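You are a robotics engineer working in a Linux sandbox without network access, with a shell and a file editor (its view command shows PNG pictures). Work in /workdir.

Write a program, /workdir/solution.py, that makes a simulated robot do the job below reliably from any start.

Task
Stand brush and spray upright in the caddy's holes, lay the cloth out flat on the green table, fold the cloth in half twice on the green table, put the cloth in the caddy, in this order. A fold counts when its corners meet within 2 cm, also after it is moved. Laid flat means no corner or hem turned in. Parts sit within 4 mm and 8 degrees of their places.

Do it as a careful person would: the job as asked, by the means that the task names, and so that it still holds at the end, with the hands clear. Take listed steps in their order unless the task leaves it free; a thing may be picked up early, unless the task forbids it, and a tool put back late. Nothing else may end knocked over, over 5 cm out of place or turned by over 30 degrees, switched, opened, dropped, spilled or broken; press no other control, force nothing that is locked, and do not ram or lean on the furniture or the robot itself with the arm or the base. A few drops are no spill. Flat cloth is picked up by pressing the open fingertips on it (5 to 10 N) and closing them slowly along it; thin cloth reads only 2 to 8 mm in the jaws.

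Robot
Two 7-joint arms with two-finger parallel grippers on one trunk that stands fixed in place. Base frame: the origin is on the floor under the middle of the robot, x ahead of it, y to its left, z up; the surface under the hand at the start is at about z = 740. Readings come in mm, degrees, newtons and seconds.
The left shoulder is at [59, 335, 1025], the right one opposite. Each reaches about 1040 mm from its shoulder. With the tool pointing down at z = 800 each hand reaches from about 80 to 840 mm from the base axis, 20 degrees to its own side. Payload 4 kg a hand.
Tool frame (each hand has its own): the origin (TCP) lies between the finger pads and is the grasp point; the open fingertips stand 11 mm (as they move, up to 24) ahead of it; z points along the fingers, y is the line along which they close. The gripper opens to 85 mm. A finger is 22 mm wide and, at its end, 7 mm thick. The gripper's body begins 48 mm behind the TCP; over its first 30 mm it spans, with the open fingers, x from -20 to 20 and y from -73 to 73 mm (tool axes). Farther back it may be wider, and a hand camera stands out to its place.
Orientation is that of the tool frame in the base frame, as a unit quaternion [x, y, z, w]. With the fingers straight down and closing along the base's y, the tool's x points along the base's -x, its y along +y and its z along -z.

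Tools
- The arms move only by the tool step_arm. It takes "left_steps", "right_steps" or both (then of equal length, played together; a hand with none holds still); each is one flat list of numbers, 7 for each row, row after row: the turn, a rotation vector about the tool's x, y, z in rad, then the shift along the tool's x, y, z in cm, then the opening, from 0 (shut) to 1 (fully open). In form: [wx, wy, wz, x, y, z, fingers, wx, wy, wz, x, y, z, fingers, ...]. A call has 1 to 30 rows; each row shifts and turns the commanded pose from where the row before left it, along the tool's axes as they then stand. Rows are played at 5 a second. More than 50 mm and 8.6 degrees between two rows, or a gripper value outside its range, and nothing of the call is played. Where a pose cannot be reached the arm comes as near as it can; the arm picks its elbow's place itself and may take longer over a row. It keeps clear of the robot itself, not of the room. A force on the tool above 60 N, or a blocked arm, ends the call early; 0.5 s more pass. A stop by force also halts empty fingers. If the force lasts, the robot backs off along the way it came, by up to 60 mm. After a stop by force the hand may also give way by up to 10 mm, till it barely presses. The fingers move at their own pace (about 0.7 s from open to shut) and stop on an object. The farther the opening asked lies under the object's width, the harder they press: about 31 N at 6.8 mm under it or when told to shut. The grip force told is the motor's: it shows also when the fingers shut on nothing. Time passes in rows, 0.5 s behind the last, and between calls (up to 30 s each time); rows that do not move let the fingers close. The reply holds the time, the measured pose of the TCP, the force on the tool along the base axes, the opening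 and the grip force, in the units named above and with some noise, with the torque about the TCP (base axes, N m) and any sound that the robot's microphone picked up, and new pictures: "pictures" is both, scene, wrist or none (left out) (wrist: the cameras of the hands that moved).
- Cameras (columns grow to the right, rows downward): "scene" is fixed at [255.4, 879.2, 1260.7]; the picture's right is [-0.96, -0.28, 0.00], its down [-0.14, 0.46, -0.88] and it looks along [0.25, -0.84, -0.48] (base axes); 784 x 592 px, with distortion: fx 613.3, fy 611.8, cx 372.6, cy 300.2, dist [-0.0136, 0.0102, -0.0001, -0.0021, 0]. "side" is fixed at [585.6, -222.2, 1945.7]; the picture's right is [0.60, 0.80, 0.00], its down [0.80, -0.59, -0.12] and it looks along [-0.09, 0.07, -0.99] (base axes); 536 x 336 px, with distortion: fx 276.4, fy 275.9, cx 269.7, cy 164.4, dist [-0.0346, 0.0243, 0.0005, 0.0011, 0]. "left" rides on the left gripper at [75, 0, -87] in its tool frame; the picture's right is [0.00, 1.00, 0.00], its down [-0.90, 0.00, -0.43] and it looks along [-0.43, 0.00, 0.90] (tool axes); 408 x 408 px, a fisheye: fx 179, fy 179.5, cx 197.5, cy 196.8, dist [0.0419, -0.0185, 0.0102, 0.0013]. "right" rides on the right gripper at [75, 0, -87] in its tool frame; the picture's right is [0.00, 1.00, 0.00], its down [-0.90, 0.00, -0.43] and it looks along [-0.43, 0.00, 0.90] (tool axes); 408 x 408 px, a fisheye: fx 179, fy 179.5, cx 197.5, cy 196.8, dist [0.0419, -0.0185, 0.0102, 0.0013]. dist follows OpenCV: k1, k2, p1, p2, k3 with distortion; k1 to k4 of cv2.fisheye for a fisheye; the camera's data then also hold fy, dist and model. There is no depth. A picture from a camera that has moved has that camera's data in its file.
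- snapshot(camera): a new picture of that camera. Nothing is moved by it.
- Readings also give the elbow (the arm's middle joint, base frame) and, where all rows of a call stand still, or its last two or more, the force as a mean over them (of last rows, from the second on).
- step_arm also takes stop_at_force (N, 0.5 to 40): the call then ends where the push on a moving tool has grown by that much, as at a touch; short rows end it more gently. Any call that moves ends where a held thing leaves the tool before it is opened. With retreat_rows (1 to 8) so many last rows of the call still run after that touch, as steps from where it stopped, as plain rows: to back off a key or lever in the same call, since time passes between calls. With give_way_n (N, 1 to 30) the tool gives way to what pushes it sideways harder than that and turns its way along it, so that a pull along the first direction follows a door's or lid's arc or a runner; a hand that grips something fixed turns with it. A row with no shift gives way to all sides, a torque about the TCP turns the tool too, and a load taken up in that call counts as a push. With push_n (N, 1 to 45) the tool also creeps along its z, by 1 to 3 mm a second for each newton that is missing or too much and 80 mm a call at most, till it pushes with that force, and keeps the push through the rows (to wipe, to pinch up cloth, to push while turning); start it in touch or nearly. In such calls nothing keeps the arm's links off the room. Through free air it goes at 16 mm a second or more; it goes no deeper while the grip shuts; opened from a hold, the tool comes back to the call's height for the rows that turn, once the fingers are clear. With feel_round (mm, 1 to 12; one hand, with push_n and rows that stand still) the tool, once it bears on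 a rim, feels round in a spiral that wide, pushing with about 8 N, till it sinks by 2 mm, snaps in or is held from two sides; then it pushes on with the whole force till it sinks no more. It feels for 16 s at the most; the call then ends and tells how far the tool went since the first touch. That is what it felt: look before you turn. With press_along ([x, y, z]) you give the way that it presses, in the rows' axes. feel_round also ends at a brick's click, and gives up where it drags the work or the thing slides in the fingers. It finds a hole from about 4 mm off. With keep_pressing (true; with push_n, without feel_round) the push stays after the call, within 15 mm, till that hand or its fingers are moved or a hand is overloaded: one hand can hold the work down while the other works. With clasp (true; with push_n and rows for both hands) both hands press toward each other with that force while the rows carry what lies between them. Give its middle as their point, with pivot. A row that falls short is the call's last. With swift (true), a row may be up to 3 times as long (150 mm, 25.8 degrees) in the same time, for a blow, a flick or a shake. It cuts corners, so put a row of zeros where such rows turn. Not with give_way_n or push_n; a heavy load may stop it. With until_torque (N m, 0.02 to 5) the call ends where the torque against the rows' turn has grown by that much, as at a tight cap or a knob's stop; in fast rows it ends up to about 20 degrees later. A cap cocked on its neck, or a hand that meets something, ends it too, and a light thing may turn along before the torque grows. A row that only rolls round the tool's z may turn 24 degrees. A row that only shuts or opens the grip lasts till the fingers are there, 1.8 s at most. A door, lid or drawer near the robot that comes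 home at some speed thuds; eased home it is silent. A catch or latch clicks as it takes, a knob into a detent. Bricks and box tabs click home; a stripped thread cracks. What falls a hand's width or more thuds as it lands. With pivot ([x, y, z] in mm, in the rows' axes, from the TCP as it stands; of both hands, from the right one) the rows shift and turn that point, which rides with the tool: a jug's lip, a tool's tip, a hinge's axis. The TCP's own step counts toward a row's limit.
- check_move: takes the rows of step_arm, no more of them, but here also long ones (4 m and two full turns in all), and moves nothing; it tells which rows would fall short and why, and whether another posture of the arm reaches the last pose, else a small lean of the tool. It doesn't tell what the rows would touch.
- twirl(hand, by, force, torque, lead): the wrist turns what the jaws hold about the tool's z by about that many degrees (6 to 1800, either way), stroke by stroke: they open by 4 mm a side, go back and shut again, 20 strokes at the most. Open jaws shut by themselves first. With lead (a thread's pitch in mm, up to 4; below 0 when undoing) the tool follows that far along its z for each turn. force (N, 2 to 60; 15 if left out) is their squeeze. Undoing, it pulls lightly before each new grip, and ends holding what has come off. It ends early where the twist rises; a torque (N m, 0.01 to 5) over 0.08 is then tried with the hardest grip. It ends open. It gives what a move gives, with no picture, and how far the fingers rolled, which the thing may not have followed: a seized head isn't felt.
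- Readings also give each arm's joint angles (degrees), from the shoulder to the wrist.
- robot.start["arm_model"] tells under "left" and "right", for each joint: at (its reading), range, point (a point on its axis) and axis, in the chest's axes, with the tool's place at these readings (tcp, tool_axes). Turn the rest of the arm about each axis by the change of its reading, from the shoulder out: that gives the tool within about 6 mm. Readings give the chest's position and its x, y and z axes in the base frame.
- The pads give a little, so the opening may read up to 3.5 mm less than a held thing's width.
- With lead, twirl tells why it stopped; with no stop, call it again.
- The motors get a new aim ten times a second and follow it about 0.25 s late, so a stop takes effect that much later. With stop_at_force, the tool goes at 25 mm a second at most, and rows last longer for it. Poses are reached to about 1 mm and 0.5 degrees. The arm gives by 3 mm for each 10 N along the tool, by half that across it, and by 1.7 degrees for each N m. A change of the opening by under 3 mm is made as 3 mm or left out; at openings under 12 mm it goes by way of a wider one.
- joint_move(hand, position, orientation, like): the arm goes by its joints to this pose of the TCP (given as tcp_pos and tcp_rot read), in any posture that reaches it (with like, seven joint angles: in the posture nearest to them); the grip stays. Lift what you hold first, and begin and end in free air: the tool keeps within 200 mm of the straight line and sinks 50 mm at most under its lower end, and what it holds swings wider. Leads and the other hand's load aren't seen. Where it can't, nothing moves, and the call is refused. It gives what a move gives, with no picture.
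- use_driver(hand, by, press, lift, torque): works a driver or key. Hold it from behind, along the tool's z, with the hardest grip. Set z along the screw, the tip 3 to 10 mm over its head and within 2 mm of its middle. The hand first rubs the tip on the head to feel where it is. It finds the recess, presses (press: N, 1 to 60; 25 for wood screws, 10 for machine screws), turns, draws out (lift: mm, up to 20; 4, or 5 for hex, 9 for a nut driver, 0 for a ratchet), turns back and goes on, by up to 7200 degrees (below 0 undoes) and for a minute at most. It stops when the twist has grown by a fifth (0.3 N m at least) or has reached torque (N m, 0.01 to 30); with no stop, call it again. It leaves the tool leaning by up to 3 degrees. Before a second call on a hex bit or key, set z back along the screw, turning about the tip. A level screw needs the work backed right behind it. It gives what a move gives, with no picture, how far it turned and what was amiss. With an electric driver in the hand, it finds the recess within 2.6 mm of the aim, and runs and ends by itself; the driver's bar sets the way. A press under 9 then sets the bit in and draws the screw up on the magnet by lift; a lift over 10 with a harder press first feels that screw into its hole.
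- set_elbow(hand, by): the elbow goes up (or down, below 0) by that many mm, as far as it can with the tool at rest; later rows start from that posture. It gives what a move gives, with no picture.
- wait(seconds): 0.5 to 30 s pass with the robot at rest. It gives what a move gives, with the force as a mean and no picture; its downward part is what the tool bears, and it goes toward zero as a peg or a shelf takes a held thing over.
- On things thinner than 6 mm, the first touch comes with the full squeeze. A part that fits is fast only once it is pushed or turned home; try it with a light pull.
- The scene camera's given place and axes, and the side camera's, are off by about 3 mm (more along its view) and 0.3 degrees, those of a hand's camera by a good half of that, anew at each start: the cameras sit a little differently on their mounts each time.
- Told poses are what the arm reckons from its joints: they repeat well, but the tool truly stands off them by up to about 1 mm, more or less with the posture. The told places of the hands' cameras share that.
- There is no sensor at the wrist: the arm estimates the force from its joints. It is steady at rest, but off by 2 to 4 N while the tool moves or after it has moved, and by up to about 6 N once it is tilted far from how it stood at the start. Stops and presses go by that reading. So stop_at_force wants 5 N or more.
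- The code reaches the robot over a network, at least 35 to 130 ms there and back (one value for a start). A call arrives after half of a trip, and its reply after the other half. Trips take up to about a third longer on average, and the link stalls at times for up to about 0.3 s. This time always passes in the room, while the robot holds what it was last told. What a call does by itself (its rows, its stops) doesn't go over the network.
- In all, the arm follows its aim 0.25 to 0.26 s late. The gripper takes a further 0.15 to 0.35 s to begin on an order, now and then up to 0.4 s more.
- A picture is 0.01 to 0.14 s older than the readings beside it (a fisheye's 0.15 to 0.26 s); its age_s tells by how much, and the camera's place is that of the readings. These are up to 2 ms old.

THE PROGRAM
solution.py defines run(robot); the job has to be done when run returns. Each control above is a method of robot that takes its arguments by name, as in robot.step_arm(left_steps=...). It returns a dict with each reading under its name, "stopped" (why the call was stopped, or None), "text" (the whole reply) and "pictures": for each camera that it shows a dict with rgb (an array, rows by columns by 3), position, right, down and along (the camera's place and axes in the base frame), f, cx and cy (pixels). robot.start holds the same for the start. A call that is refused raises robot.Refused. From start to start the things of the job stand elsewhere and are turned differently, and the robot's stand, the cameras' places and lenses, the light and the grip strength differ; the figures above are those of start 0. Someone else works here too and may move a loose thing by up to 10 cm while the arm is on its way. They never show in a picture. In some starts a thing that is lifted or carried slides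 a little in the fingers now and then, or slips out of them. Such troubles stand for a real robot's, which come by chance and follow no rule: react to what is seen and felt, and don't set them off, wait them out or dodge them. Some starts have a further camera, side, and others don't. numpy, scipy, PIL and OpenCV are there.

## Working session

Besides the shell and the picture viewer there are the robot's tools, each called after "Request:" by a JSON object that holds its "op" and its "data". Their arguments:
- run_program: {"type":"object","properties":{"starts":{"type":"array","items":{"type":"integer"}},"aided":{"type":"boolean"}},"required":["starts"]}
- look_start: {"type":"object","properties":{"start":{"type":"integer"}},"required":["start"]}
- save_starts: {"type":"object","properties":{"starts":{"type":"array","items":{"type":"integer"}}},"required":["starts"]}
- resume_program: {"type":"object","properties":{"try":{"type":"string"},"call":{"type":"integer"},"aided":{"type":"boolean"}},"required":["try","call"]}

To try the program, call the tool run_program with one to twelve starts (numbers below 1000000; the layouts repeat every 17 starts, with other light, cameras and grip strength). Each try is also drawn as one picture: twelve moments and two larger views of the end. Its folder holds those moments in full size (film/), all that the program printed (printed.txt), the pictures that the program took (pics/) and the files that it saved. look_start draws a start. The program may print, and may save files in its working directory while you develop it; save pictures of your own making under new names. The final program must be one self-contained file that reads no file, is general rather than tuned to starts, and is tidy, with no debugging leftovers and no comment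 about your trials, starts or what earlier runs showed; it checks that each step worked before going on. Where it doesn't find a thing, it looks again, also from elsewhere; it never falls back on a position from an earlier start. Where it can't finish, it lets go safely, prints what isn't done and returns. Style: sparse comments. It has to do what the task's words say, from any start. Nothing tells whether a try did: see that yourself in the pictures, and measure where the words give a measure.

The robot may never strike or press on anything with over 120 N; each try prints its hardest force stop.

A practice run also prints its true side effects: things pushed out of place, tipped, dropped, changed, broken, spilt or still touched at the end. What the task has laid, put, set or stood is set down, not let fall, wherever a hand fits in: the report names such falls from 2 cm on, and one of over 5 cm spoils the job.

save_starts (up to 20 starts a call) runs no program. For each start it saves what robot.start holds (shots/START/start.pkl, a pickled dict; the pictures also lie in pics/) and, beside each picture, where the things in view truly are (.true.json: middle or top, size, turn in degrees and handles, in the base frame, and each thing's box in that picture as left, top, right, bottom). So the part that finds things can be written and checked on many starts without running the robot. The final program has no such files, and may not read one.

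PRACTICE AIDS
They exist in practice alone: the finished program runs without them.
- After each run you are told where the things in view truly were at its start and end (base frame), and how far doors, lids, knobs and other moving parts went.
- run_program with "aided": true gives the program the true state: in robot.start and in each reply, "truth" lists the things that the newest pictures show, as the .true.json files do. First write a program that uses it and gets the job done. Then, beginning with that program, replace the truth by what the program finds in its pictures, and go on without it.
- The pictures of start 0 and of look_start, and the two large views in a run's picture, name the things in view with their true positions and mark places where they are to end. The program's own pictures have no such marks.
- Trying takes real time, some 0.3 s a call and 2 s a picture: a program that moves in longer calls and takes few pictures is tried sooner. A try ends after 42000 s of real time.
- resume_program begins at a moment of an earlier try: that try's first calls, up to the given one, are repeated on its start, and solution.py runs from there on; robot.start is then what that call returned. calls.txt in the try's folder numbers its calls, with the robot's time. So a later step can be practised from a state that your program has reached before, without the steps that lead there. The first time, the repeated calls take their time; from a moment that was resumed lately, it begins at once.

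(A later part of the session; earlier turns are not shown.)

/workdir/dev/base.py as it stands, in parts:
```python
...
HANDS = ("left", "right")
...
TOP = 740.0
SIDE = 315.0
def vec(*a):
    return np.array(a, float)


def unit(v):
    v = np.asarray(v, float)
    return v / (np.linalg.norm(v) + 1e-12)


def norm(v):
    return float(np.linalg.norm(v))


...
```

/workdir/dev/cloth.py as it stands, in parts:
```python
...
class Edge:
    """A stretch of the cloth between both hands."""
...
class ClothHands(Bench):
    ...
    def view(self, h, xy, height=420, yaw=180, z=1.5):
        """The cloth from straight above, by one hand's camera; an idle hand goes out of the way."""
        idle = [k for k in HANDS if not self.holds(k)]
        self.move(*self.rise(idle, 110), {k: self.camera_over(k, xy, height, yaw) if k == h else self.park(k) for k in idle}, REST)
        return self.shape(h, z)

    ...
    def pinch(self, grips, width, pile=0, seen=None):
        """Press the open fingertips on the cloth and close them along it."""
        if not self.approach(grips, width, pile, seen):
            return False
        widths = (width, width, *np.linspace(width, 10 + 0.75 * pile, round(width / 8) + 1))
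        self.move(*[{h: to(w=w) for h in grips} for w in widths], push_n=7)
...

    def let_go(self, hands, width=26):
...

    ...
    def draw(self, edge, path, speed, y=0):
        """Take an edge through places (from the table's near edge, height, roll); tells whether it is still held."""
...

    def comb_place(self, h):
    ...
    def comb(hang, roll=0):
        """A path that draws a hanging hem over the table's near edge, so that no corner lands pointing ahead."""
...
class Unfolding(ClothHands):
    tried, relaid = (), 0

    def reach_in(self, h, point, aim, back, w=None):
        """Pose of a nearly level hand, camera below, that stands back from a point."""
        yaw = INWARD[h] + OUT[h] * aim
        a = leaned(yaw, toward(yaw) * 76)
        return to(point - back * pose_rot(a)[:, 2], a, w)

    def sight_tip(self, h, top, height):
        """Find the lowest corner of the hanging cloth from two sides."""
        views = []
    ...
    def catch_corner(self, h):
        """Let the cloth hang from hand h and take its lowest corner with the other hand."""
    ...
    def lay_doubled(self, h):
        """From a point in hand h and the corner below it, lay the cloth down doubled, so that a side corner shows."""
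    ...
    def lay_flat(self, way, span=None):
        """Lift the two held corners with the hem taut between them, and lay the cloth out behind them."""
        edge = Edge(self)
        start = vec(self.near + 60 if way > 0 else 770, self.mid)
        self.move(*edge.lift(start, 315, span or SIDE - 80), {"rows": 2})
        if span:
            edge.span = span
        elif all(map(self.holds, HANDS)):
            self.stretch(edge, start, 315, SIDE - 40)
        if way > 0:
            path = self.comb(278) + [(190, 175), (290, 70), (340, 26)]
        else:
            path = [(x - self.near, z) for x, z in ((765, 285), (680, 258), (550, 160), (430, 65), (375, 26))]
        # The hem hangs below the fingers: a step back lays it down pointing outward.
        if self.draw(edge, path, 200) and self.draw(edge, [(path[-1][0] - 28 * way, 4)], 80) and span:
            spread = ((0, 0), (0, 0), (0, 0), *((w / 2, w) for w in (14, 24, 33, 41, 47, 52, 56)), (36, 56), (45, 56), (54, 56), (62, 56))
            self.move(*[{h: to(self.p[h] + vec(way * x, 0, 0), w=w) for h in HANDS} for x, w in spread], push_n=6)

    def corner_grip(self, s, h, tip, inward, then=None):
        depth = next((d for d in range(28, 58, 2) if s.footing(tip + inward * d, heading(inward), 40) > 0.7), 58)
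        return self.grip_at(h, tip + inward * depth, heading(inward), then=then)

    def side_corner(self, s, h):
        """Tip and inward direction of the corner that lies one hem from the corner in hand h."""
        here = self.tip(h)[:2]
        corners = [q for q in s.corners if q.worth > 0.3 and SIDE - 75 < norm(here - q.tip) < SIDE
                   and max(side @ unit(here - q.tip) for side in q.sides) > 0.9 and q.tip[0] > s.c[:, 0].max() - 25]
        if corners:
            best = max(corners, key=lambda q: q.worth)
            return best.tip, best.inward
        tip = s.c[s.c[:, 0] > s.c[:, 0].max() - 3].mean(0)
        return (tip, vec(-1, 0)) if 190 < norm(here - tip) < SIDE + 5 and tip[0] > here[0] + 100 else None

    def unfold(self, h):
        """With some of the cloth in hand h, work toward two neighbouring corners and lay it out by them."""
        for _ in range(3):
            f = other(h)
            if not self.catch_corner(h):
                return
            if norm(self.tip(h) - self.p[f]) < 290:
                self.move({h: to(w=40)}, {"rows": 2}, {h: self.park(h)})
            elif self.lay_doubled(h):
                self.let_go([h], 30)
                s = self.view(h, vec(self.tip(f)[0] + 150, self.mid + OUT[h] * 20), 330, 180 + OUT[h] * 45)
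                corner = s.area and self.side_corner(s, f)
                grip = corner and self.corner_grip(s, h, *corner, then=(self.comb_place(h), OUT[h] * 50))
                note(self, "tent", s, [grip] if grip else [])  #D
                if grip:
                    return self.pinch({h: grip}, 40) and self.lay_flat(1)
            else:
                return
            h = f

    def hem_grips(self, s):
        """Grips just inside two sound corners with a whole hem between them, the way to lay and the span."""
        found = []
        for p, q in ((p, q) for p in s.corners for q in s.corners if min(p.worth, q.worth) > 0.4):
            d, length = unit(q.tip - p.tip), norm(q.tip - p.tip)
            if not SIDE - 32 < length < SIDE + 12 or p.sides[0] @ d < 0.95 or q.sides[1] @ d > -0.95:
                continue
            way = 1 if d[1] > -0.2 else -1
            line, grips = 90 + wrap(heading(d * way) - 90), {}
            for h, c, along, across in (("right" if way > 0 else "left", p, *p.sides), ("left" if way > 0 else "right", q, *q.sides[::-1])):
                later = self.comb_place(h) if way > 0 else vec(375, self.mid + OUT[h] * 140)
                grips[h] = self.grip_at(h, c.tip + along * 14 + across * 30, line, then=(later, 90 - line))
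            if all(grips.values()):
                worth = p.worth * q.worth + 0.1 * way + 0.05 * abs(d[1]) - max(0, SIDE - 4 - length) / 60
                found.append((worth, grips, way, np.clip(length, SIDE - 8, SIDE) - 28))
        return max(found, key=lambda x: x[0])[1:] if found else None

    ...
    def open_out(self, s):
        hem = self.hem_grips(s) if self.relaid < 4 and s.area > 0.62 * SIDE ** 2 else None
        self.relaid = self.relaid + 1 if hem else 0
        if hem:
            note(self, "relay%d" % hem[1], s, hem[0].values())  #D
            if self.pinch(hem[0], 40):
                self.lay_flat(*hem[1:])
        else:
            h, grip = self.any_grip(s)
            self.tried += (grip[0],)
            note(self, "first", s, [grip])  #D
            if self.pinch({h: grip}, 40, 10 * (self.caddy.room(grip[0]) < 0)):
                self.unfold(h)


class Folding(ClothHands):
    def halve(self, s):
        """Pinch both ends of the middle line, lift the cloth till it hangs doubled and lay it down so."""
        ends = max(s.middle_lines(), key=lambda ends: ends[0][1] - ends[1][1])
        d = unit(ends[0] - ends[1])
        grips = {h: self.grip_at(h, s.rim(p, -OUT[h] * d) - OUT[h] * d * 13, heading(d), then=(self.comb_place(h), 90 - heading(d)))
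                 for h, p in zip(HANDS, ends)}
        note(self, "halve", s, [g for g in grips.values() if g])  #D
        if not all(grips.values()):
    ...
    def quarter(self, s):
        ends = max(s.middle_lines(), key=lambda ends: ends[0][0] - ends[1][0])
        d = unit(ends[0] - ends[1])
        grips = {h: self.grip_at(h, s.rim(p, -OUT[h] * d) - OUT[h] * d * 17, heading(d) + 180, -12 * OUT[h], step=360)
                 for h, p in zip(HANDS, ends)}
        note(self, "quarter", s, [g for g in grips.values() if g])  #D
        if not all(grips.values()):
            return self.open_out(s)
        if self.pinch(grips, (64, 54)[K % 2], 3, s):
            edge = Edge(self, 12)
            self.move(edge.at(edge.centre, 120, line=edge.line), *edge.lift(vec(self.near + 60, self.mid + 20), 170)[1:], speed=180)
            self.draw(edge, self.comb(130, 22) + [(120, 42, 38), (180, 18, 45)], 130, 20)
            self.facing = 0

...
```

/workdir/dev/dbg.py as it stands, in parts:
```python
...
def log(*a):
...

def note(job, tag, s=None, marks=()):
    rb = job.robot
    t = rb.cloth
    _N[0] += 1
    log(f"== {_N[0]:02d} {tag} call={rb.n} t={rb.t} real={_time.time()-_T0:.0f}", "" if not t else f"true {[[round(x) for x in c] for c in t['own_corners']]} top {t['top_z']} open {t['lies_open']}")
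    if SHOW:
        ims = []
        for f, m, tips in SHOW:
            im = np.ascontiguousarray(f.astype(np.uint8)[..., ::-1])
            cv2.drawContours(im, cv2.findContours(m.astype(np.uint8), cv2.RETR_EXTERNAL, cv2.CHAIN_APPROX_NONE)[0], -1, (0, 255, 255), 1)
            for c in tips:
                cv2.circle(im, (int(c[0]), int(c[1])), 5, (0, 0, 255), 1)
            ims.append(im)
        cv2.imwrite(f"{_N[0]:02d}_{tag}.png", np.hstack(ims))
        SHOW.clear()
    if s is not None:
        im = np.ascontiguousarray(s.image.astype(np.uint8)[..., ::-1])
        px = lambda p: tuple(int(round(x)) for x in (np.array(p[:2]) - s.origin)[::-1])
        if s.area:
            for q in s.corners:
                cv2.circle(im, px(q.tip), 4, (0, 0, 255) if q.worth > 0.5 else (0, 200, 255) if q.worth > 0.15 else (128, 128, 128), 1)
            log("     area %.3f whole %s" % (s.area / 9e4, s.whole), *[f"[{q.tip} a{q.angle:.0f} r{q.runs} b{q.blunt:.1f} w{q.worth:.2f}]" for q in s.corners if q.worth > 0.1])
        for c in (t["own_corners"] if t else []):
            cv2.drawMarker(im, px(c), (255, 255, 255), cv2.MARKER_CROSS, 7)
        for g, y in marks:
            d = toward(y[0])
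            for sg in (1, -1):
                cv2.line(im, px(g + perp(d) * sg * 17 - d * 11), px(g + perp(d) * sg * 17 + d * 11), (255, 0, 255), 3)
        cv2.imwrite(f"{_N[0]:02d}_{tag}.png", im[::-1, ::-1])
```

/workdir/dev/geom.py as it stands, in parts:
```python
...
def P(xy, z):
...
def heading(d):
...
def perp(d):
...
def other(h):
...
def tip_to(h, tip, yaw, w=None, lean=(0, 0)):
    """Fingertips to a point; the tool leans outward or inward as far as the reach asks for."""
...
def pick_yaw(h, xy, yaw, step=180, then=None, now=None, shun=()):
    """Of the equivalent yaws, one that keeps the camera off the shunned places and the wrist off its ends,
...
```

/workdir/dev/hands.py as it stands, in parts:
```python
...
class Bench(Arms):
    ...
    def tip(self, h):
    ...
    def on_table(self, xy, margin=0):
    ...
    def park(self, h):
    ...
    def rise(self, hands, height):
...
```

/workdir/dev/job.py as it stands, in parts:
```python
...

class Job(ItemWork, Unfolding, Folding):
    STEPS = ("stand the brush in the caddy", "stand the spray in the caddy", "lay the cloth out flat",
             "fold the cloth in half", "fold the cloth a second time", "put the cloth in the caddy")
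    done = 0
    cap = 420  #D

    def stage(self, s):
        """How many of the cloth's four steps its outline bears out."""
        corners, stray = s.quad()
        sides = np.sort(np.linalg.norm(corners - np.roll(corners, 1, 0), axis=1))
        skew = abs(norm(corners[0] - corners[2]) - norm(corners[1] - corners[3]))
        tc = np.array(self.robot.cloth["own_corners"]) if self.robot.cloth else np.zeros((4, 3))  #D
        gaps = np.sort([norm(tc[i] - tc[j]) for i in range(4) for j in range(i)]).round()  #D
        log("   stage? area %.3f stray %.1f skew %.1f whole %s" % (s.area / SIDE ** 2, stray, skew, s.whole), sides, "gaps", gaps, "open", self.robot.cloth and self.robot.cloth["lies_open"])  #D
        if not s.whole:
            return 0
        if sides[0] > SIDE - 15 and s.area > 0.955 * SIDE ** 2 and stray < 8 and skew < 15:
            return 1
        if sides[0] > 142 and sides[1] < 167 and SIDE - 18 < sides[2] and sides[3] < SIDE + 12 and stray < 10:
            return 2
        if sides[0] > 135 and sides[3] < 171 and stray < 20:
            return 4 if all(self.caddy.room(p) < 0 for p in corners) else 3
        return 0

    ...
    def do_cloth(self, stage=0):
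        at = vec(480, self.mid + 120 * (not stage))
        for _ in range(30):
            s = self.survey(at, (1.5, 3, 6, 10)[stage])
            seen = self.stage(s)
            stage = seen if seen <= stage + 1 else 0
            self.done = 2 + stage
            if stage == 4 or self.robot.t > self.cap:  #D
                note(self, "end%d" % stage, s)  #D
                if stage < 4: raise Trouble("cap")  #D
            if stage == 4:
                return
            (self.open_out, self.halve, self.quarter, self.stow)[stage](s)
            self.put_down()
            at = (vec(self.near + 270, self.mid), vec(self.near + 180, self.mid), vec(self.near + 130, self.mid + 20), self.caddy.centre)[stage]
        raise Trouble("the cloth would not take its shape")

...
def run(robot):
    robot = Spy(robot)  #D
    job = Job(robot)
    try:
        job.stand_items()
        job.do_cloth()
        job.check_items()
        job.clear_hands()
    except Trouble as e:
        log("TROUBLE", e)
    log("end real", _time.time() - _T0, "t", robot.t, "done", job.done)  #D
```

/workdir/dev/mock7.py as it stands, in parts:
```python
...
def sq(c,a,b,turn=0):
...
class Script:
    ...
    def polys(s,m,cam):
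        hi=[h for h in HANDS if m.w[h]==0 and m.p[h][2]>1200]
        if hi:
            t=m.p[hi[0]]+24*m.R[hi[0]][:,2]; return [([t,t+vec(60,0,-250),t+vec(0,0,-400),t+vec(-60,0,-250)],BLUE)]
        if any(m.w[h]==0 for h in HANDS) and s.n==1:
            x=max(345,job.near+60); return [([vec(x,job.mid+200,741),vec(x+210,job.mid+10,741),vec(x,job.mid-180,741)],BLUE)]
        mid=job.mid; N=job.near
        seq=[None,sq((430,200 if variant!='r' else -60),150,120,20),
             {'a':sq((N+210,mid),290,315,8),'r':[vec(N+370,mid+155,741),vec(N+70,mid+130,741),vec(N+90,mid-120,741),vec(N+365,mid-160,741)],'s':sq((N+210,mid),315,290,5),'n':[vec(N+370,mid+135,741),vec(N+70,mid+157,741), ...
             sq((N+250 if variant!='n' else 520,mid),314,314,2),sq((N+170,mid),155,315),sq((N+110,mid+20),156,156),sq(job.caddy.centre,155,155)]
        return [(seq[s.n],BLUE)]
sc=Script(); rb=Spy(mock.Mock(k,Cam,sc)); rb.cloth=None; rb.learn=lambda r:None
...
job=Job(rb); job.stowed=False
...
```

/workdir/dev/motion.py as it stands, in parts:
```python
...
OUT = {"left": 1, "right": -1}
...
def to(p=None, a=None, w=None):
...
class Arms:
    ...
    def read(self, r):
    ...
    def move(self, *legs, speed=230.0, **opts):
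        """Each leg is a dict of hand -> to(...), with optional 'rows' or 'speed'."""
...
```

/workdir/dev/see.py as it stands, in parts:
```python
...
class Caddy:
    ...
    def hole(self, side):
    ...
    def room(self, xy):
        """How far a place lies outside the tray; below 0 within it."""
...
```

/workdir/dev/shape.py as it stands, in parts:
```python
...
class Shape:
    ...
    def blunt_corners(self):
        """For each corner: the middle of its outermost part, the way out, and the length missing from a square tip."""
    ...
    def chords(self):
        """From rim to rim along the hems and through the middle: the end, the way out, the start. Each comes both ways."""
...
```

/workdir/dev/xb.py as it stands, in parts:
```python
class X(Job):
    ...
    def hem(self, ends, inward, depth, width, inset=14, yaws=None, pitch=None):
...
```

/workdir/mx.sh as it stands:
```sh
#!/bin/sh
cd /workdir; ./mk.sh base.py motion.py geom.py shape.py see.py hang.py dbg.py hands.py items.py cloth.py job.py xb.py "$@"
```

```bash
cd /workdir/dev; python3 - <<'E'
s=open('cloth.py').read()

# ---- lay_flat
a=s.index('        if way > 0:\n            path = self.comb(278)')
b=s.index('    def corner_grip')
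s=s[:a]+'''        if way > 0:
            path = self.comb(278) + [(190, 175), (290, 70), (340, 26)]
        else:
            path = [(end + x, z) for x, z in ((390, 285), (305, 258), (175, 160), (55, 65), (0, 26))]
        # The hem hangs below the fingers: a step back lays it down pointing outward.
        self.draw(edge, path, 200)
        self.draw(edge, [(path[-1][0] - 28 * way, 4)], 80)
        self.last_held, self.strokes = vec(way, 0), ()

'''+s[b:]
s=s.replace('''        edge = Edge(self)
        start = vec(self.near + 60 if way > 0 else 770, self.mid)
''','''        edge, end = Edge(self), max(325 - self.near, 85)
        start = vec(self.near + (60 if way > 0 else end + 395), self.mid)
''')

# ---- side corner
a=s.index('    def side_corner')
b=s.index('    def hem_grips')
s=s[:a]+'''    def side_corner(self, s, h):
        """The corner at the end of the hem that runs from hand h."""
        here, k = self.tip(h)[:2], int(h == "right")
        corners = [q for q in s.corners if q.seen and 65 < q.angle < 108 and 205 < norm(here - q.tip) < SIDE + 5
                   and q.tip[0] > here[0] + 100 and q.sides[k] @ unit(here - q.tip) > 0.9]
        return max(corners, key=lambda q: OUT[h] * heading(q.tip - here), default=None)

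    def unfold(self, h):
        """With some of the cloth in hand h, work toward two neighbouring corners and lay it out by them."""
        for _ in range(4):
            f = other(h)
            if not self.catch_corner(h):
                return
            if norm(self.tip(h) - self.p[f]) < 290:
                self.move({h: to(w=40)}, {"rows": 2}, {h: self.park(h)})
            elif self.lay_doubled(h):
                self.let_go([h], 30)
                s = self.view(h, vec(self.tip(f)[0] + 150, self.mid + OUT[h] * 20), 330, 180 + OUT[h] * 45)
                corner = self.side_corner(s, f)
                grip = corner and self.corner_grip(s, h, corner.tip, corner.inward, then=(self.comb_place(h), OUT[h] * 50))
                note(self, "tent", s, [grip] if grip else [])  #D
                if grip and self.pinch({h: grip}, 40):
                    return self.lay_flat(1)
                if grip:
                    self.let_go([h])
            else:
                return
            h = f

'''+s[b:]
s=s.replace('''                later = self.comb_place(h) if way > 0 else vec(375, self.mid + OUT[h] * 140)''','''                later = self.comb_place(h) if way > 0 else vec(340, self.mid + OUT[h] * 140)''')
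s=s.replace('''worth = p.worth * q.worth + 0.1 * way + 0.05 * abs(d[1]) - max(0, SIDE - 4 - length) / 60''','''worth = p.worth * q.worth + 0.1 * way + 0.2 * perp(d) @ self.last_held - max(0, SIDE - 4 - length) / 60''')
s=s.replace('''    tried, relaid = (), 0
''','''    tried, relaid = (), 0
    last_held, strokes = vec(1, 0), ()
''')
s=s.replace('''    def hem_grips(self, s):
        """Grips just inside two sound corners with a whole hem between them, the way to lay and the span."""
        found = []
''','''    def hem_grips(self, s):
        """Grips just inside two sound corners with a whole hem between them, the way to lay and the span."""
        if self.relaid > 3 or s.area < 0.62 * SIDE ** 2:
            return None
        found = []
''')
s=s.replace('''        hem = self.hem_grips(s) if self.relaid < 4 and s.area > 0.62 * SIDE ** 2 else None
''','''        hem = self.hem_grips(s)
''')

a=s.index('class Folding')
s=s[:a]+'''class Smoothing(Unfolding):
    def free_for_finger(self, xy):
        return self.on_table(xy, 12) and self.caddy.room(xy) > 28 and all(norm(xy - self.caddy.hole(k)) > 85 for k in (1, -1))

    def pick_stroke(self, s):
        """Where to hold, and from where to where to wipe, to take the most slack out of a spread cloth."""
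        if s.area < 0.62 * SIDE ** 2 or len(self.strokes) > 9:
            return None
        lines = [(end, out, start + out * 25, SIDE - norm(end - start)) for end, out, start in s.chords()]
        lines += [(end, out, end - out * 240, 3 * missing) for end, out, missing in s.blunt_corners() if missing > 6]
        if max(line[3] for line in lines) > 75 and self.hem_grips(s):
            return None
        found = []
        for end, out, hold, slack in lines:
            before = [was for at, way, was in self.strokes if way @ out > 0.9 and abs((end - at) @ perp(out)) < 60]
            beyond = max((k for k in range(0, int(min(slack, 90)) + 19, 2) if self.free_for_finger(end + out * k)), default=0)
            if slack > 8 and beyond > 10 and self.free_for_finger(hold) and not (before and slack > before[-1] - 5):
                worth = slack + 12 * out @ self.last_held + norm(end - s.centre) / 5
                found.append((worth, hold, end - out * (60, 8)[K % 2], end + out * beyond, slack))
        return max(found, key=lambda x: x[0])[1:] if found else None

    def smooth(self, hold, start, end, slack):
        """One hand holds the cloth down while the other's fingertips wipe outward over the hem."""
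        out, holes = unit(end - start), [self.caddy.hole(side) for side in (1, -1)]
        self.strokes += ((end, out, slack),)
        h = "left" if heading(start) > heading(hold) else "right"
        spots = {h: start, other(h): hold}
        yaws = {k: pick_yaw(k, xy, heading(out) + 90, now=self.a[k][0], shun=holes) for k, xy in spots.items()}

        def at(height):
            return {k: tip_to(k, P(xy, TOP + height), yaws[k], 3) for k, xy in spots.items()}
        self.move(*self.rise(HANDS, 90), at(110), at(24), {**at(6), "speed": 100})
        if all(norm(self.tip(k) - P(xy, TOP + 6)) < 10 for k, xy in spots.items()):
            self.move({other(h): to(), "rows": 3}, push_n=15, keep_pressing=True)
            self.move({h: to(), "rows": 3}, {h: tip_to(h, P(end, TOP + 6), yaws[h])}, push_n=6, speed=80)


'''+s[a:]
s=s.replace('(64, 54)[K % 2]','(64, 54)[K // 2 % 2]')
open('cloth.py','w').write(s)

s=open('job.py').read()
s=s.replace('ItemWork, Unfolding, Folding','ItemWork, Smoothing, Folding')
s=s.replace('''        if sides[0] > SIDE - 15 and s.area > 0.955 * SIDE ** 2 and stray < 8 and skew < 15:
            return 1
''','''        if s.area > 0.6 * SIDE ** 2: log("   slack", [round(SIDE - norm(p - q)) for p, _, q in s.chords()[::2]], [round(b[2]) for b in s.blunt_corners()])  #D
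        if s.area > 0.945 * SIDE ** 2 and stray < 10 and skew < 20:
            shortest = min(norm(end - start) for end, _, start in s.chords())
            return int(shortest > SIDE - 14 - 2 * self.relaid and all(missing < 6 for *_, missing in s.blunt_corners()))
''')
s=s.replace('''        for _ in range(30):''','''        for _ in range(80):''')
s=s.replace('''            (self.open_out, self.halve, self.quarter, self.stow)[stage](s)
''','''            stroke = self.pick_stroke(s)
            if stroke:
                note(self, "wipe", s, lines=[stroke[:3]])  #D
                log("   stroke", "%d@%d" % (stroke[3], heading(stroke[2] - stroke[1])))  #D
                self.smooth(*stroke)
                at, stage = s.centre, 0
                continue
            (self.open_out, self.halve, self.quarter, self.stow)[stage](s)
''')
open('job.py','w').write(s)

s=open('dbg.py').read()
s=s.replace('def note(job, tag, s=None, marks=()):','def note(job, tag, s=None, marks=(), lines=()):')
s=s.replace('im = np.ascontiguousarray(s.image.astype(np.uint8)[..., ::-1])','im = np.ascontiguousarray(np.clip(s.image * 1.2, 0, 255).astype(np.uint8)[..., ::-1])')
s=s.replace('im = np.ascontiguousarray(f.astype(np.uint8)[..., ::-1])','im = np.ascontiguousarray(np.clip(f, 0, 255).astype(np.uint8)[..., ::-1])')
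s=s.replace('''        for g, y in marks:''','''        for a, b, c in lines:
            cv2.circle(im, px(a), 6, (255, 0, 255), 2)
            cv2.arrowedLine(im, px(b), px(c), (255, 0, 255), 2)
        for g, y in marks:''')
open('dbg.py','w').write(s)

s=open('mock7.py').read()
a=s.index('        seq=[None'); b=s.index('        return [(seq[s.n]')
s=s[:a]+'''        c=vec(N+210,mid) if variant!='n' else vec(max(325,N+85)+150,mid)
        turn={'a':8,'r':-12,'s':0,'n':5}[variant]
        seq=[None,sq((430,200 if variant!='r' else -60),150,120,20)]+[sq(c,280,315,turn) if variant!='s' else sq(c,315,280,turn)]*7+[
             sq((N+250 if variant!='n' else 520,mid),314,314,2),sq((N+170,mid),155,315),sq((N+110,mid+20),156,156),sq(job.caddy.centre,155,155)]
'''+s[b:]
s=s.replace("job.do_cloth()","job.cap=1e9; job.last_held=vec(1,0)\njob.do_cloth()")
open('mock7.py','w').write(s)
E
cd /workdir; ./mk.sh base.py motion.py geom.py shape.py see.py hang.py dbg.py hands.py items.py cloth.py job.py; for k in 0 11 5; do for v in a s; do echo "--- $k $v"; python3 dev/mock7.py $k $v; done; done
```

```text
ok
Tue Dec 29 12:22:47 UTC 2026
--- 0 a
table [535.0, -40.0, 740.0] t 220.8
first hang tent wipe wipe wipe wipe wipe wipe relay-1 halve quarter JOINT MOVE right [-61.  22. -82. 100.  23.  77.  94.] stow hung end4 
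--- 0 s
table [535.0, -40.0, 740.0] t 211.8
first hang tent wipe wipe wipe wipe wipe wipe relay1 JOINT MOVE left [-131.  -12. -117.  101.  -11.   74.  136.] halve quarter stow hung end4 
--- 11 a
table [635.0, -90.0, 740.0] t 214.2
first hang tent wipe       #34 t=65.4   MOCK row 9 arms gap 24 MOCK row 14 arms gap 23
      #35 t=66.6 { MOCK row 0 arms gap 23 MOCK row 2 arms gap 23
      #36 t=69.2 { MOCK row 0 arms gap 23 MOCK row 2 arms gap 23
wipe wipe wipe       #52 t=98.4   MOCK row 10 arms gap 25 MOCK row 14 arms gap 21
      #53 t=99.6 { MOCK row 0 arms gap 21 MOCK row 2 arms gap 21
      #54 t=102.2  MOCK row 0 arms gap 21 MOCK row 2 arms gap 21
wipe wipe relay-1 halve quarter stow hung JOINT MOVE left [ 66.  12.  80. 104. -13.  75. -43.] end4 
--- 11 s
table [635.0, -90.0, 740.0] t 209.0
first hang tent wipe wipe wipe wipe wipe wipe relay1 halve quarter stow hung end4 
--- 5 a
table [535.0, -140.0, 740.0] t 216.0
first hang tent wipe wipe wipe wipe wipe wipe relay-1 halve quarter stow hung end4 
--- 5 s
table [535.0, -140.0, 740.0] t 209.6
first hang tent wipe wipe wipe wipe wipe wipe relay1 halve quarter stow hung end4 
```

```bash
cd /workdir; sed -i 's/cap = 420/cap = 340/' dev/job.py; ./mk.sh base.py motion.py geom.py shape.py see.py hang.py dbg.py hands.py items.py cloth.py job.py; python3 dev/mock7.py 2 n 1;  python3 dev/mock7.py 11 n 1; python3 dev/mock7.py 11 r 1
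```

```text
ok
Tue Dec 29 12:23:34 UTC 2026
table [535.0, -40.0, 740.0] t 218.6
first hang tent wipe wipe wipe wipe wipe wipe relay-1 halve quarter JOINT MOVE right [-61.  28. -89. 100.  29.  81.  87.] stow hung end4 
table [635.0, -90.0, 740.0] t 212.6
first hang tent wipe wipe wipe wipe wipe wipe relay-1 halve quarter stow hung JOINT MOVE left [ 66.  12.  80. 104. -12.  75. -43.] end4 
table [635.0, -90.0, 740.0] t 215.6
first hang tent wipe wipe       #42 t=78.6   MOCK row 9 arms gap 24 MOCK row 13 arms gap 10
      #43 t=79.8 { MOCK row 0 arms gap 10 MOCK row 2 arms gap 10
      #44 t=81.8 { MOCK row 0 arms gap 10 MOCK row 6 arms gap 25
      #45 t=85.4   MOCK row 0 arms gap 23 MOCK row 1 arms gap 24
wipe wipe       #54 t=99.0   MOCK row 9 arms gap 23 MOCK row 13 arms gap 12
      #55 t=100.2  MOCK row 0 arms gap 12 MOCK row 2 arms gap 12
      #56 t=102.0  MOCK row 0 arms gap 12 MOCK row 4 arms gap 23
      #57 t=105.6  MOCK row 0 arms gap 24 MOCK row 1 arms gap 25
wipe JOINT MOVE right [ -58.   40. -101.  100.   39.   89. -107.] wipe relay-1 halve quarter       #96 t=174.8  MOCK row 6 arms gap 14 MOCK row 10 arms gap -20
      #98 t=176.0  MOCK row 0 arms gap -11 MOCK row 2 arms gap -9
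      #99 t=178.8  MOCK row 0 arms gap -9 MOCK row 10 arms gap -9
      #100 t=179.8 MOCK row 0 arms gap -9 MOCK row 1 arms gap -9
      #101 t=183.8 MOCK row 0 arms gap -8 MOCK row 6 arms gap 25
stow hung JOINT MOVE left [ 61.   9.  72. 104.  -9.  74. -47.] end4 
```

Request:
{"op": "run_program", "data": {"starts": [53,54,55,56,57,58,59,60,61,62,63,64], "aided": true}}

```text
start 53: the program ran to its end; ended at 345 s after 175 calls; force stops 0; side effects: none; picture: runs/030_start53/film.png
truly, at the start (base frame, mm): dusting brush middle [691.0, -322.0, 797.0], turned 106.0 degrees; screen spray middle [584.0, -273.0, 796.0], turned -128.0 degrees; cloth middle [497.0, 200.0, 756.0], its own corners [[593.0, 173.0, 742.0], [503.0, 159.0, 741.0], [396.0, 245.0, 741.0], [568.0, 209.0, 741.0]], 18% lying open; green table top [535.0, -40.0, 740.0], turned -90.0 degrees; caddy top [345.0, -330.0, 744.0], turned -90.0 degrees; caddy middle [370.0, -330.0, 757.0], turned -90.0 degrees
truly, at the end (base frame, mm): dusting brush middle [478.0, -291.0, 801.0], turned 116.0 degrees; screen spray middle [477.0, -369.0, 800.0], turned -99.0 degrees; cloth middle [410.0, -38.0, 743.0], its own corners [[247.0, 105.0, 741.0], [553.0, 118.0, 749.0], [547.0, -189.0, 741.0], [298.0, -88.0, 741.0]], 87% lying open; green table top [535.0, -40.0, 740.0], turned -90.0 degrees; caddy top [345.0, -330.0, 744.0], turned -90.0 degrees; caddy middle [370.0, -330.0, 757.0], turned -90.0 degrees

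start 54: the program ran to its end; ended at 352 s after 173 calls; force stops 0; side effects: none; picture: runs/030_start54/film.png
truly, at the start (base frame, mm): dusting brush middle [554.0, -159.0, 797.0], turned 125.0 degrees; screen spray middle [685.0, -392.0, 796.0], turned 85.0 degrees; cloth middle [442.0, 191.0, 757.0], its own corners [[510.0, 79.0, 742.0], [457.0, 149.0, 741.0], [359.0, 208.0, 741.0], [352.0, 239.0, 741.0]], 23% lying open; green table top [585.0, -40.0, 740.0], turned -90.0 degrees; caddy top [395.0, -330.0, 744.0], turned -90.0 degrees; caddy middle [420.0, -330.0, 757.0], turned -90.0 degrees
truly, at the end (base frame, mm): dusting brush middle [528.0, -291.0, 801.0], turned 125.0 degrees; screen spray middle [528.0, -369.0, 800.0], turned 84.0 degrees; cloth middle [537.0, 16.0, 742.0], its own corners [[370.0, 160.0, 745.0], [390.0, -143.0, 741.0], [696.0, -133.0, 744.0], [664.0, 181.0, 744.0]], 93% lying open; green table top [585.0, -40.0, 740.0], turned -90.0 degrees; caddy top [396.0, -330.0, 744.0], turned -90.0 degrees; caddy middle [421.0, -330.0, 757.0], turned -90.0 degrees

start 55: the program ran to its end; ended at 352 s after 160 calls; force stops 0; side effects: none; picture: runs/030_start55/film.png
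truly, at the start (base frame, mm): dusting brush middle [684.0, -301.0, 797.0], turned -130.0 degrees; screen spray middle [658.0, -238.0, 796.0], turned 8.0 degrees; cloth middle [482.0, 249.0, 760.0], its own corners [[551.0, 153.0, 741.0], [495.0, 221.0, 741.0], [380.0, 277.0, 741.0], [525.0, 204.0, 772.0]], 19% lying open; green table top [585.0, -40.0, 740.0], turned -90.0 degrees; caddy top [395.0, -330.0, 744.0], turned -90.0 degrees; spam tile middle [550.0, -798.0, 811.0], turned -90.0 degrees; fake review tile middle [475.0, -829.0, 789.0], turned -90.0 degrees; complaint tile middle [550.0, -860.0, 811.0], turned -90.0 degrees; spam tile middle [475.0, -891.0, 789.0], turned -90.0 degrees; fake review tile middle [550.0, -922.0, 811.0], turned -90.0 degrees; complaint tile middle [475.0, -953.0, 789.0], turned -90.0 degrees; spam tile middle [550.0, -984.0, 811.0], turned -90.0 degrees; caddy middle [420.0, -330.0, 757.0], turned -90.0 degrees
truly, at the end (base frame, mm): dusting brush middle [528.0, -289.0, 801.0], turned -150.0 degrees; screen spray middle [527.0, -371.0, 800.0], turned -12.0 degrees; cloth middle [437.0, 4.0, 742.0], its own corners [[581.0, 161.0, 741.0], [599.0, -143.0, 741.0], [299.0, -164.0, 741.0], [276.0, 146.0, 747.0]], 97% lying open; green table top [585.0, -40.0, 740.0], turned -90.0 degrees; caddy top [395.0, -330.0, 744.0], turned -90.0 degrees; caddy middle [420.0, -330.0, 757.0], turned -90.0 degrees

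start 56: the program ran to its end; ended at 351 s after 170 calls; force stops 0; side effects: none; picture: runs/030_start56/film.png
truly, at the start (base frame, mm): dusting brush middle [592.0, -371.0, 797.0], turned -52.0 degrees; screen spray middle [670.0, -396.0, 796.0], turned -154.0 degrees; cloth middle [345.0, 129.0, 759.0], its own corners [[454.0, 98.0, 741.0], [362.0, 95.0, 741.0], [263.0, 104.0, 741.0], [406.0, 128.0, 770.0]], 21% lying open; green table top [535.0, -140.0, 740.0], turned -90.0 degrees; caddy top [345.0, -430.0, 744.0], turned -90.0 degrees; caddy middle [370.0, -430.0, 757.0], turned -90.0 degrees
truly, at the end (base frame, mm): dusting brush middle [477.0, -391.0, 801.0], turned -92.0 degrees; screen spray middle [477.0, -471.0, 800.0], turned -154.0 degrees; cloth middle [406.0, 12.0, 742.0], its own corners [[255.0, -153.0, 746.0], [563.0, -136.0, 741.0], [556.0, 179.0, 741.0], [245.0, 155.0, 741.0]], 98% lying open; green table top [535.0, -140.0, 740.0], turned -90.0 degrees; caddy top [345.0, -430.0, 744.0], turned -90.0 degrees; caddy middle [370.0, -430.0, 757.0], turned -90.0 degrees
truly, parts that move: door lever turns from 0 (shut) to 40 (open) degrees: -0 at the start, -0 to -0 on the way, -0 at the end

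start 57: the program ran to its end; ended at 373 s after 173 calls; force stops 0; side effects: none; picture: runs/030_start57/film.png
truly, at the start (base frame, mm): dusting brush middle [609.0, -377.0, 797.0], turned 64.0 degrees; screen spray middle [476.0, -473.0, 796.0], turned -97.0 degrees; cloth middle [410.0, 244.0, 764.0], its own corners [[509.0, 207.0, 741.0], [426.0, 222.0, 741.0], [315.0, 273.0, 744.0], [485.0, 215.0, 763.0]], 16% lying open; green table top [535.0, -40.0, 740.0], turned -90.0 degrees; caddy top [345.0, -330.0, 744.0], turned -90.0 degrees; spam tile middle [500.0, -798.0, 811.0], turned -90.0 degrees; fake review tile middle [425.0, -829.0, 789.0], turned -90.0 degrees; complaint tile middle [500.0, -860.0, 811.0], turned -90.0 degrees; spam tile middle [425.0, -891.0, 789.0], turned -90.0 degrees; fake review tile middle [500.0, -922.0, 811.0], turned -90.0 degrees; complaint tile middle [425.0, -953.0, 789.0], turned -90.0 degrees; spam tile middle [500.0, -984.0, 811.0], turned -90.0 degrees; leaflet middle [714.0, -885.0, 873.0], turned -90.0 degrees; caddy middle [370.0, -330.0, 757.0], turned -90.0 degrees
truly, at the end (base frame, mm): dusting brush middle [478.0, -290.0, 801.0], turned 64.0 degrees; screen spray middle [478.0, -370.0, 800.0], turned -97.0 degrees; cloth middle [396.0, -1.0, 744.0], its own corners [[536.0, 159.0, 750.0], [532.0, -149.0, 744.0], [257.0, -165.0, 741.0], [243.0, 149.0, 743.0]], 87% lying open; green table top [535.0, -40.0, 740.0], turned -90.0 degrees; caddy top [345.0, -330.0, 744.0], turned -90.0 degrees; caddy middle [370.0, -330.0, 757.0], turned -90.0 degrees

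start 58: the program ran to its end; ended at 344 s after 188 calls; force stops 0; side effects: none; picture: runs/030_start58/film.png
truly, at the start (base frame, mm): dusting brush middle [720.0, -318.0, 797.0], turned 94.0 degrees; screen spray middle [683.0, -422.0, 796.0], turned 70.0 degrees; cloth middle [488.0, 274.0, 758.0], its own corners [[577.0, 211.0, 741.0], [493.0, 225.0, 741.0], [390.0, 318.0, 741.0], [562.0, 260.0, 741.0]], 18% lying open; green table top [585.0, -40.0, 740.0], turned -90.0 degrees; caddy top [395.0, -330.0, 744.0], turned -90.0 degrees; fake review tile middle [475.0, -829.0, 789.0], turned -90.0 degrees; spam tile middle [550.0, -798.0, 811.0], turned -90.0 degrees; complaint tile middle [550.0, -860.0, 811.0], turned -90.0 degrees; spam tile middle [475.0, -891.0, 789.0], turned -90.0 degrees; fake review tile middle [550.0, -922.0, 811.0], turned -90.0 degrees; complaint tile middle [475.0, -953.0, 789.0], turned -90.0 degrees; spam tile middle [550.0, -984.0, 811.0], turned -90.0 degrees; caddy middle [420.0, -330.0, 757.0], turned -90.0 degrees
truly, at the end (base frame, mm): dusting brush middle [528.0, -291.0, 801.0], turned 93.0 degrees; screen spray middle [528.0, -371.0, 800.0], turned 70.0 degrees; cloth middle [493.0, 8.0, 742.0], its own corners [[661.0, 144.0, 741.0], [633.0, -164.0, 742.0], [323.0, -130.0, 741.0], [352.0, 180.0, 741.0]], 97% lying open; green table top [585.0, -40.0, 740.0], turned -90.0 degrees; caddy top [395.0, -330.0, 744.0], turned -90.0 degrees; caddy middle [420.0, -330.0, 757.0], turned -90.0 degrees

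start 59: the program ran to its end; ended at 341 s after 169 calls; force stops 0; side effects: none; picture: runs/030_start59/film.png
truly, at the start (base frame, mm): dusting brush middle [641.0, -310.0, 797.0], turned 104.0 degrees; screen spray middle [573.0, -242.0, 796.0], turned 64.0 degrees; cloth middle [437.0, 295.0, 757.0], its own corners [[518.0, 209.0, 742.0], [454.0, 243.0, 741.0], [328.0, 385.0, 741.0], [485.0, 253.0, 759.0]], 22% lying open; green table top [535.0, -40.0, 740.0], turned -90.0 degrees; caddy top [345.0, -330.0, 744.0], turned -90.0 degrees; caddy middle [370.0, -330.0, 757.0], turned -90.0 degrees
truly, at the end (base frame, mm): dusting brush middle [479.0, -291.0, 801.0], turned 103.0 degrees; screen spray middle [478.0, -370.0, 800.0], turned 74.0 degrees; cloth middle [362.0, -9.0, 744.0], its own corners [[302.0, -171.0, 742.0], [295.0, -169.0, 749.0], [279.0, 147.0, 742.0], [283.0, 141.0, 741.0]], 49% lying open; green table top [535.0, -40.0, 740.0], turned -90.0 degrees; caddy top [346.0, -330.0, 744.0], turned -90.0 degrees; caddy middle [371.0, -330.0, 757.0], turned -90.0 degrees

start 60: the program ran to its end; ended at 321 s after 163 calls; force stops 0; side effects: none; picture: runs/030_start60/film.png
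truly, at the start (base frame, mm): dusting brush middle [640.0, -180.0, 797.0], turned 11.0 degrees; screen spray middle [553.0, -385.0, 796.0], turned 91.0 degrees; cloth middle [441.0, 186.0, 758.0], its own corners [[492.0, 68.0, 743.0], [455.0, 154.0, 741.0], [356.0, 226.0, 745.0], [345.0, 202.0, 741.0]], 22% lying open; green table top [535.0, -40.0, 740.0], turned -90.0 degrees; caddy top [345.0, -330.0, 744.0], turned -90.0 degrees; caddy middle [370.0, -330.0, 757.0], turned -90.0 degrees
truly, at the end (base frame, mm): dusting brush middle [479.0, -291.0, 801.0], turned 12.0 degrees; screen spray middle [478.0, -371.0, 800.0], turned 90.0 degrees; cloth middle [344.0, -324.0, 750.0], its own corners [[263.0, -261.0, 748.0], [273.0, -241.0, 752.0], [291.0, -243.0, 755.0], [279.0, -246.0, 754.0]], 26% lying open; green table top [535.0, -40.0, 740.0], turned -90.0 degrees; caddy top [345.0, -330.0, 744.0], turned -90.0 degrees; caddy middle [370.0, -330.0, 757.0], turned -90.0 degrees

start 61: the program ran to its end; ended at 347 s after 171 calls; force stops 0; side effects: none; picture: runs/030_start61/film.png
truly, at the start (base frame, mm): dusting brush middle [632.0, -329.0, 797.0], turned -90.0 degrees; screen spray middle [585.0, -254.0, 796.0], turned 87.0 degrees; cloth middle [387.0, 200.0, 759.0], its own corners [[480.0, 146.0, 742.0], [399.0, 171.0, 741.0], [281.0, 215.0, 741.0], [454.0, 185.0, 768.0]], 19% lying open; green table top [535.0, -40.0, 740.0], turned -90.0 degrees; caddy top [345.0, -330.0, 744.0], turned -90.0 degrees; spam tile middle [500.0, -798.0, 811.0], turned -90.0 degrees; fake review tile middle [425.0, -829.0, 789.0], turned -90.0 degrees; caddy middle [370.0, -330.0, 757.0], turned -90.0 degrees; complaint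 tile middle [500.0, -860.0, 811.0], turned -90.0 degrees
truly, at the end (base frame, mm): dusting brush middle [478.0, -290.0, 801.0], turned -90.0 degrees; screen spray middle [477.0, -371.0, 800.0], turned 78.0 degrees; cloth middle [457.0, -12.0, 742.0], its own corners [[292.0, 136.0, 746.0], [308.0, -174.0, 741.0], [617.0, -161.0, 742.0], [598.0, 152.0, 741.0]], 97% lying open; green table top [535.0, -40.0, 740.0], turned -90.0 degrees; caddy top [345.0, -330.0, 744.0], turned -90.0 degrees; caddy middle [370.0, -330.0, 757.0], turned -90.0 degrees

start 62: the program ran to its end; ended at 341 s after 159 calls; force stops 0; side effects: none; picture: runs/030_start62/film.png
truly, at the start (base frame, mm): dusting brush middle [723.0, -473.0, 797.0], turned -79.0 degrees; screen spray middle [576.0, -160.0, 796.0], turned 149.0 degrees; cloth middle [518.0, 238.0, 762.0], its own corners [[616.0, 194.0, 743.0], [528.0, 211.0, 741.0], [440.0, 223.0, 745.0], [588.0, 198.0, 758.0]], 19% lying open; green table top [635.0, -90.0, 740.0], turned -90.0 degrees; caddy top [445.0, -380.0, 744.0], turned -90.0 degrees; caddy middle [470.0, -380.0, 757.0], turned -90.0 degrees
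truly, at the end (base frame, mm): dusting brush middle [578.0, -340.0, 801.0], turned -79.0 degrees; screen spray middle [577.0, -421.0, 800.0], turned 149.0 degrees; cloth middle [479.0, 8.0, 742.0], its own corners [[325.0, -151.0, 741.0], [325.0, 165.0, 742.0], [630.0, 163.0, 741.0], [627.0, -148.0, 741.0]], 97% lying open; green table top [635.0, -90.0, 740.0], turned -90.0 degrees; caddy top [445.0, -380.0, 744.0], turned -90.0 degrees; caddy middle [470.0, -380.0, 757.0], turned -90.0 degrees

start 63: the program ran to its end; ended at 342 s after 167 calls; force stops 0; side effects: none; picture: runs/030_start63/film.png
truly, at the start (base frame, mm): dusting brush middle [755.0, -209.0, 797.0], turned 45.0 degrees; screen spray middle [604.0, -255.0, 796.0], turned 133.0 degrees; cloth middle [339.0, 197.0, 759.0], its own corners [[433.0, 142.0, 741.0], [360.0, 154.0, 741.0], [239.0, 211.0, 745.0], [413.0, 182.0, 767.0]], 20% lying open; green table top [535.0, -40.0, 740.0], turned -90.0 degrees; caddy top [345.0, -330.0, 744.0], turned -90.0 degrees; caddy middle [370.0, -330.0, 757.0], turned -90.0 degrees
truly, at the end (base frame, mm): dusting brush middle [478.0, -290.0, 801.0], turned -6.0 degrees; screen spray middle [478.0, -371.0, 800.0], turned 125.0 degrees; cloth middle [302.0, 32.0, 745.0], its own corners [[196.0, 2.0, 741.0], [201.0, 0.0, 741.0], [232.0, -48.0, 741.0], [231.0, -50.0, 746.0]], 29% lying open; green table top [535.0, -40.0, 740.0], turned -90.0 degrees; caddy top [345.0, -330.0, 744.0], turned -90.0 degrees; caddy middle [370.0, -330.0, 757.0], turned -90.0 degrees

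start 64: the program ran to its end; ended at 354 s after 154 calls; force stops 0; side effects: none; picture: runs/030_start64/film.png
truly, at the start (base frame, mm): dusting brush middle [662.0, -247.0, 797.0], turned 139.0 degrees; screen spray middle [769.0, -431.0, 796.0], turned -50.0 degrees; cloth middle [489.0, 192.0, 760.0], its own corners [[577.0, 162.0, 741.0], [493.0, 193.0, 741.0], [431.0, 148.0, 741.0], [575.0, 160.0, 743.0]], 18% lying open; green table top [585.0, -90.0, 740.0], turned -90.0 degrees; caddy top [395.0, -380.0, 744.0], turned -90.0 degrees; caddy middle [420.0, -380.0, 757.0], turned -90.0 degrees; fake review tile middle [475.0, -879.0, 789.0], turned -90.0 degrees; spam tile middle [550.0, -848.0, 811.0], turned -90.0 degrees
truly, at the end (base frame, mm): dusting brush middle [528.0, -339.0, 801.0], turned 141.0 degrees; screen spray middle [528.0, -417.0, 800.0], turned -1.0 degrees; cloth middle [497.0, 22.0, 743.0], its own corners [[657.0, -113.0, 741.0], [356.0, -130.0, 741.0], [332.0, 160.0, 741.0], [614.0, 159.0, 741.0]], 83% lying open; green table top [585.0, -90.0, 740.0], turned -90.0 degrees; caddy top [395.0, -379.0, 744.0], turned -90.0 degrees; caddy middle [420.0, -379.0, 757.0], turned -90.0 degrees
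```

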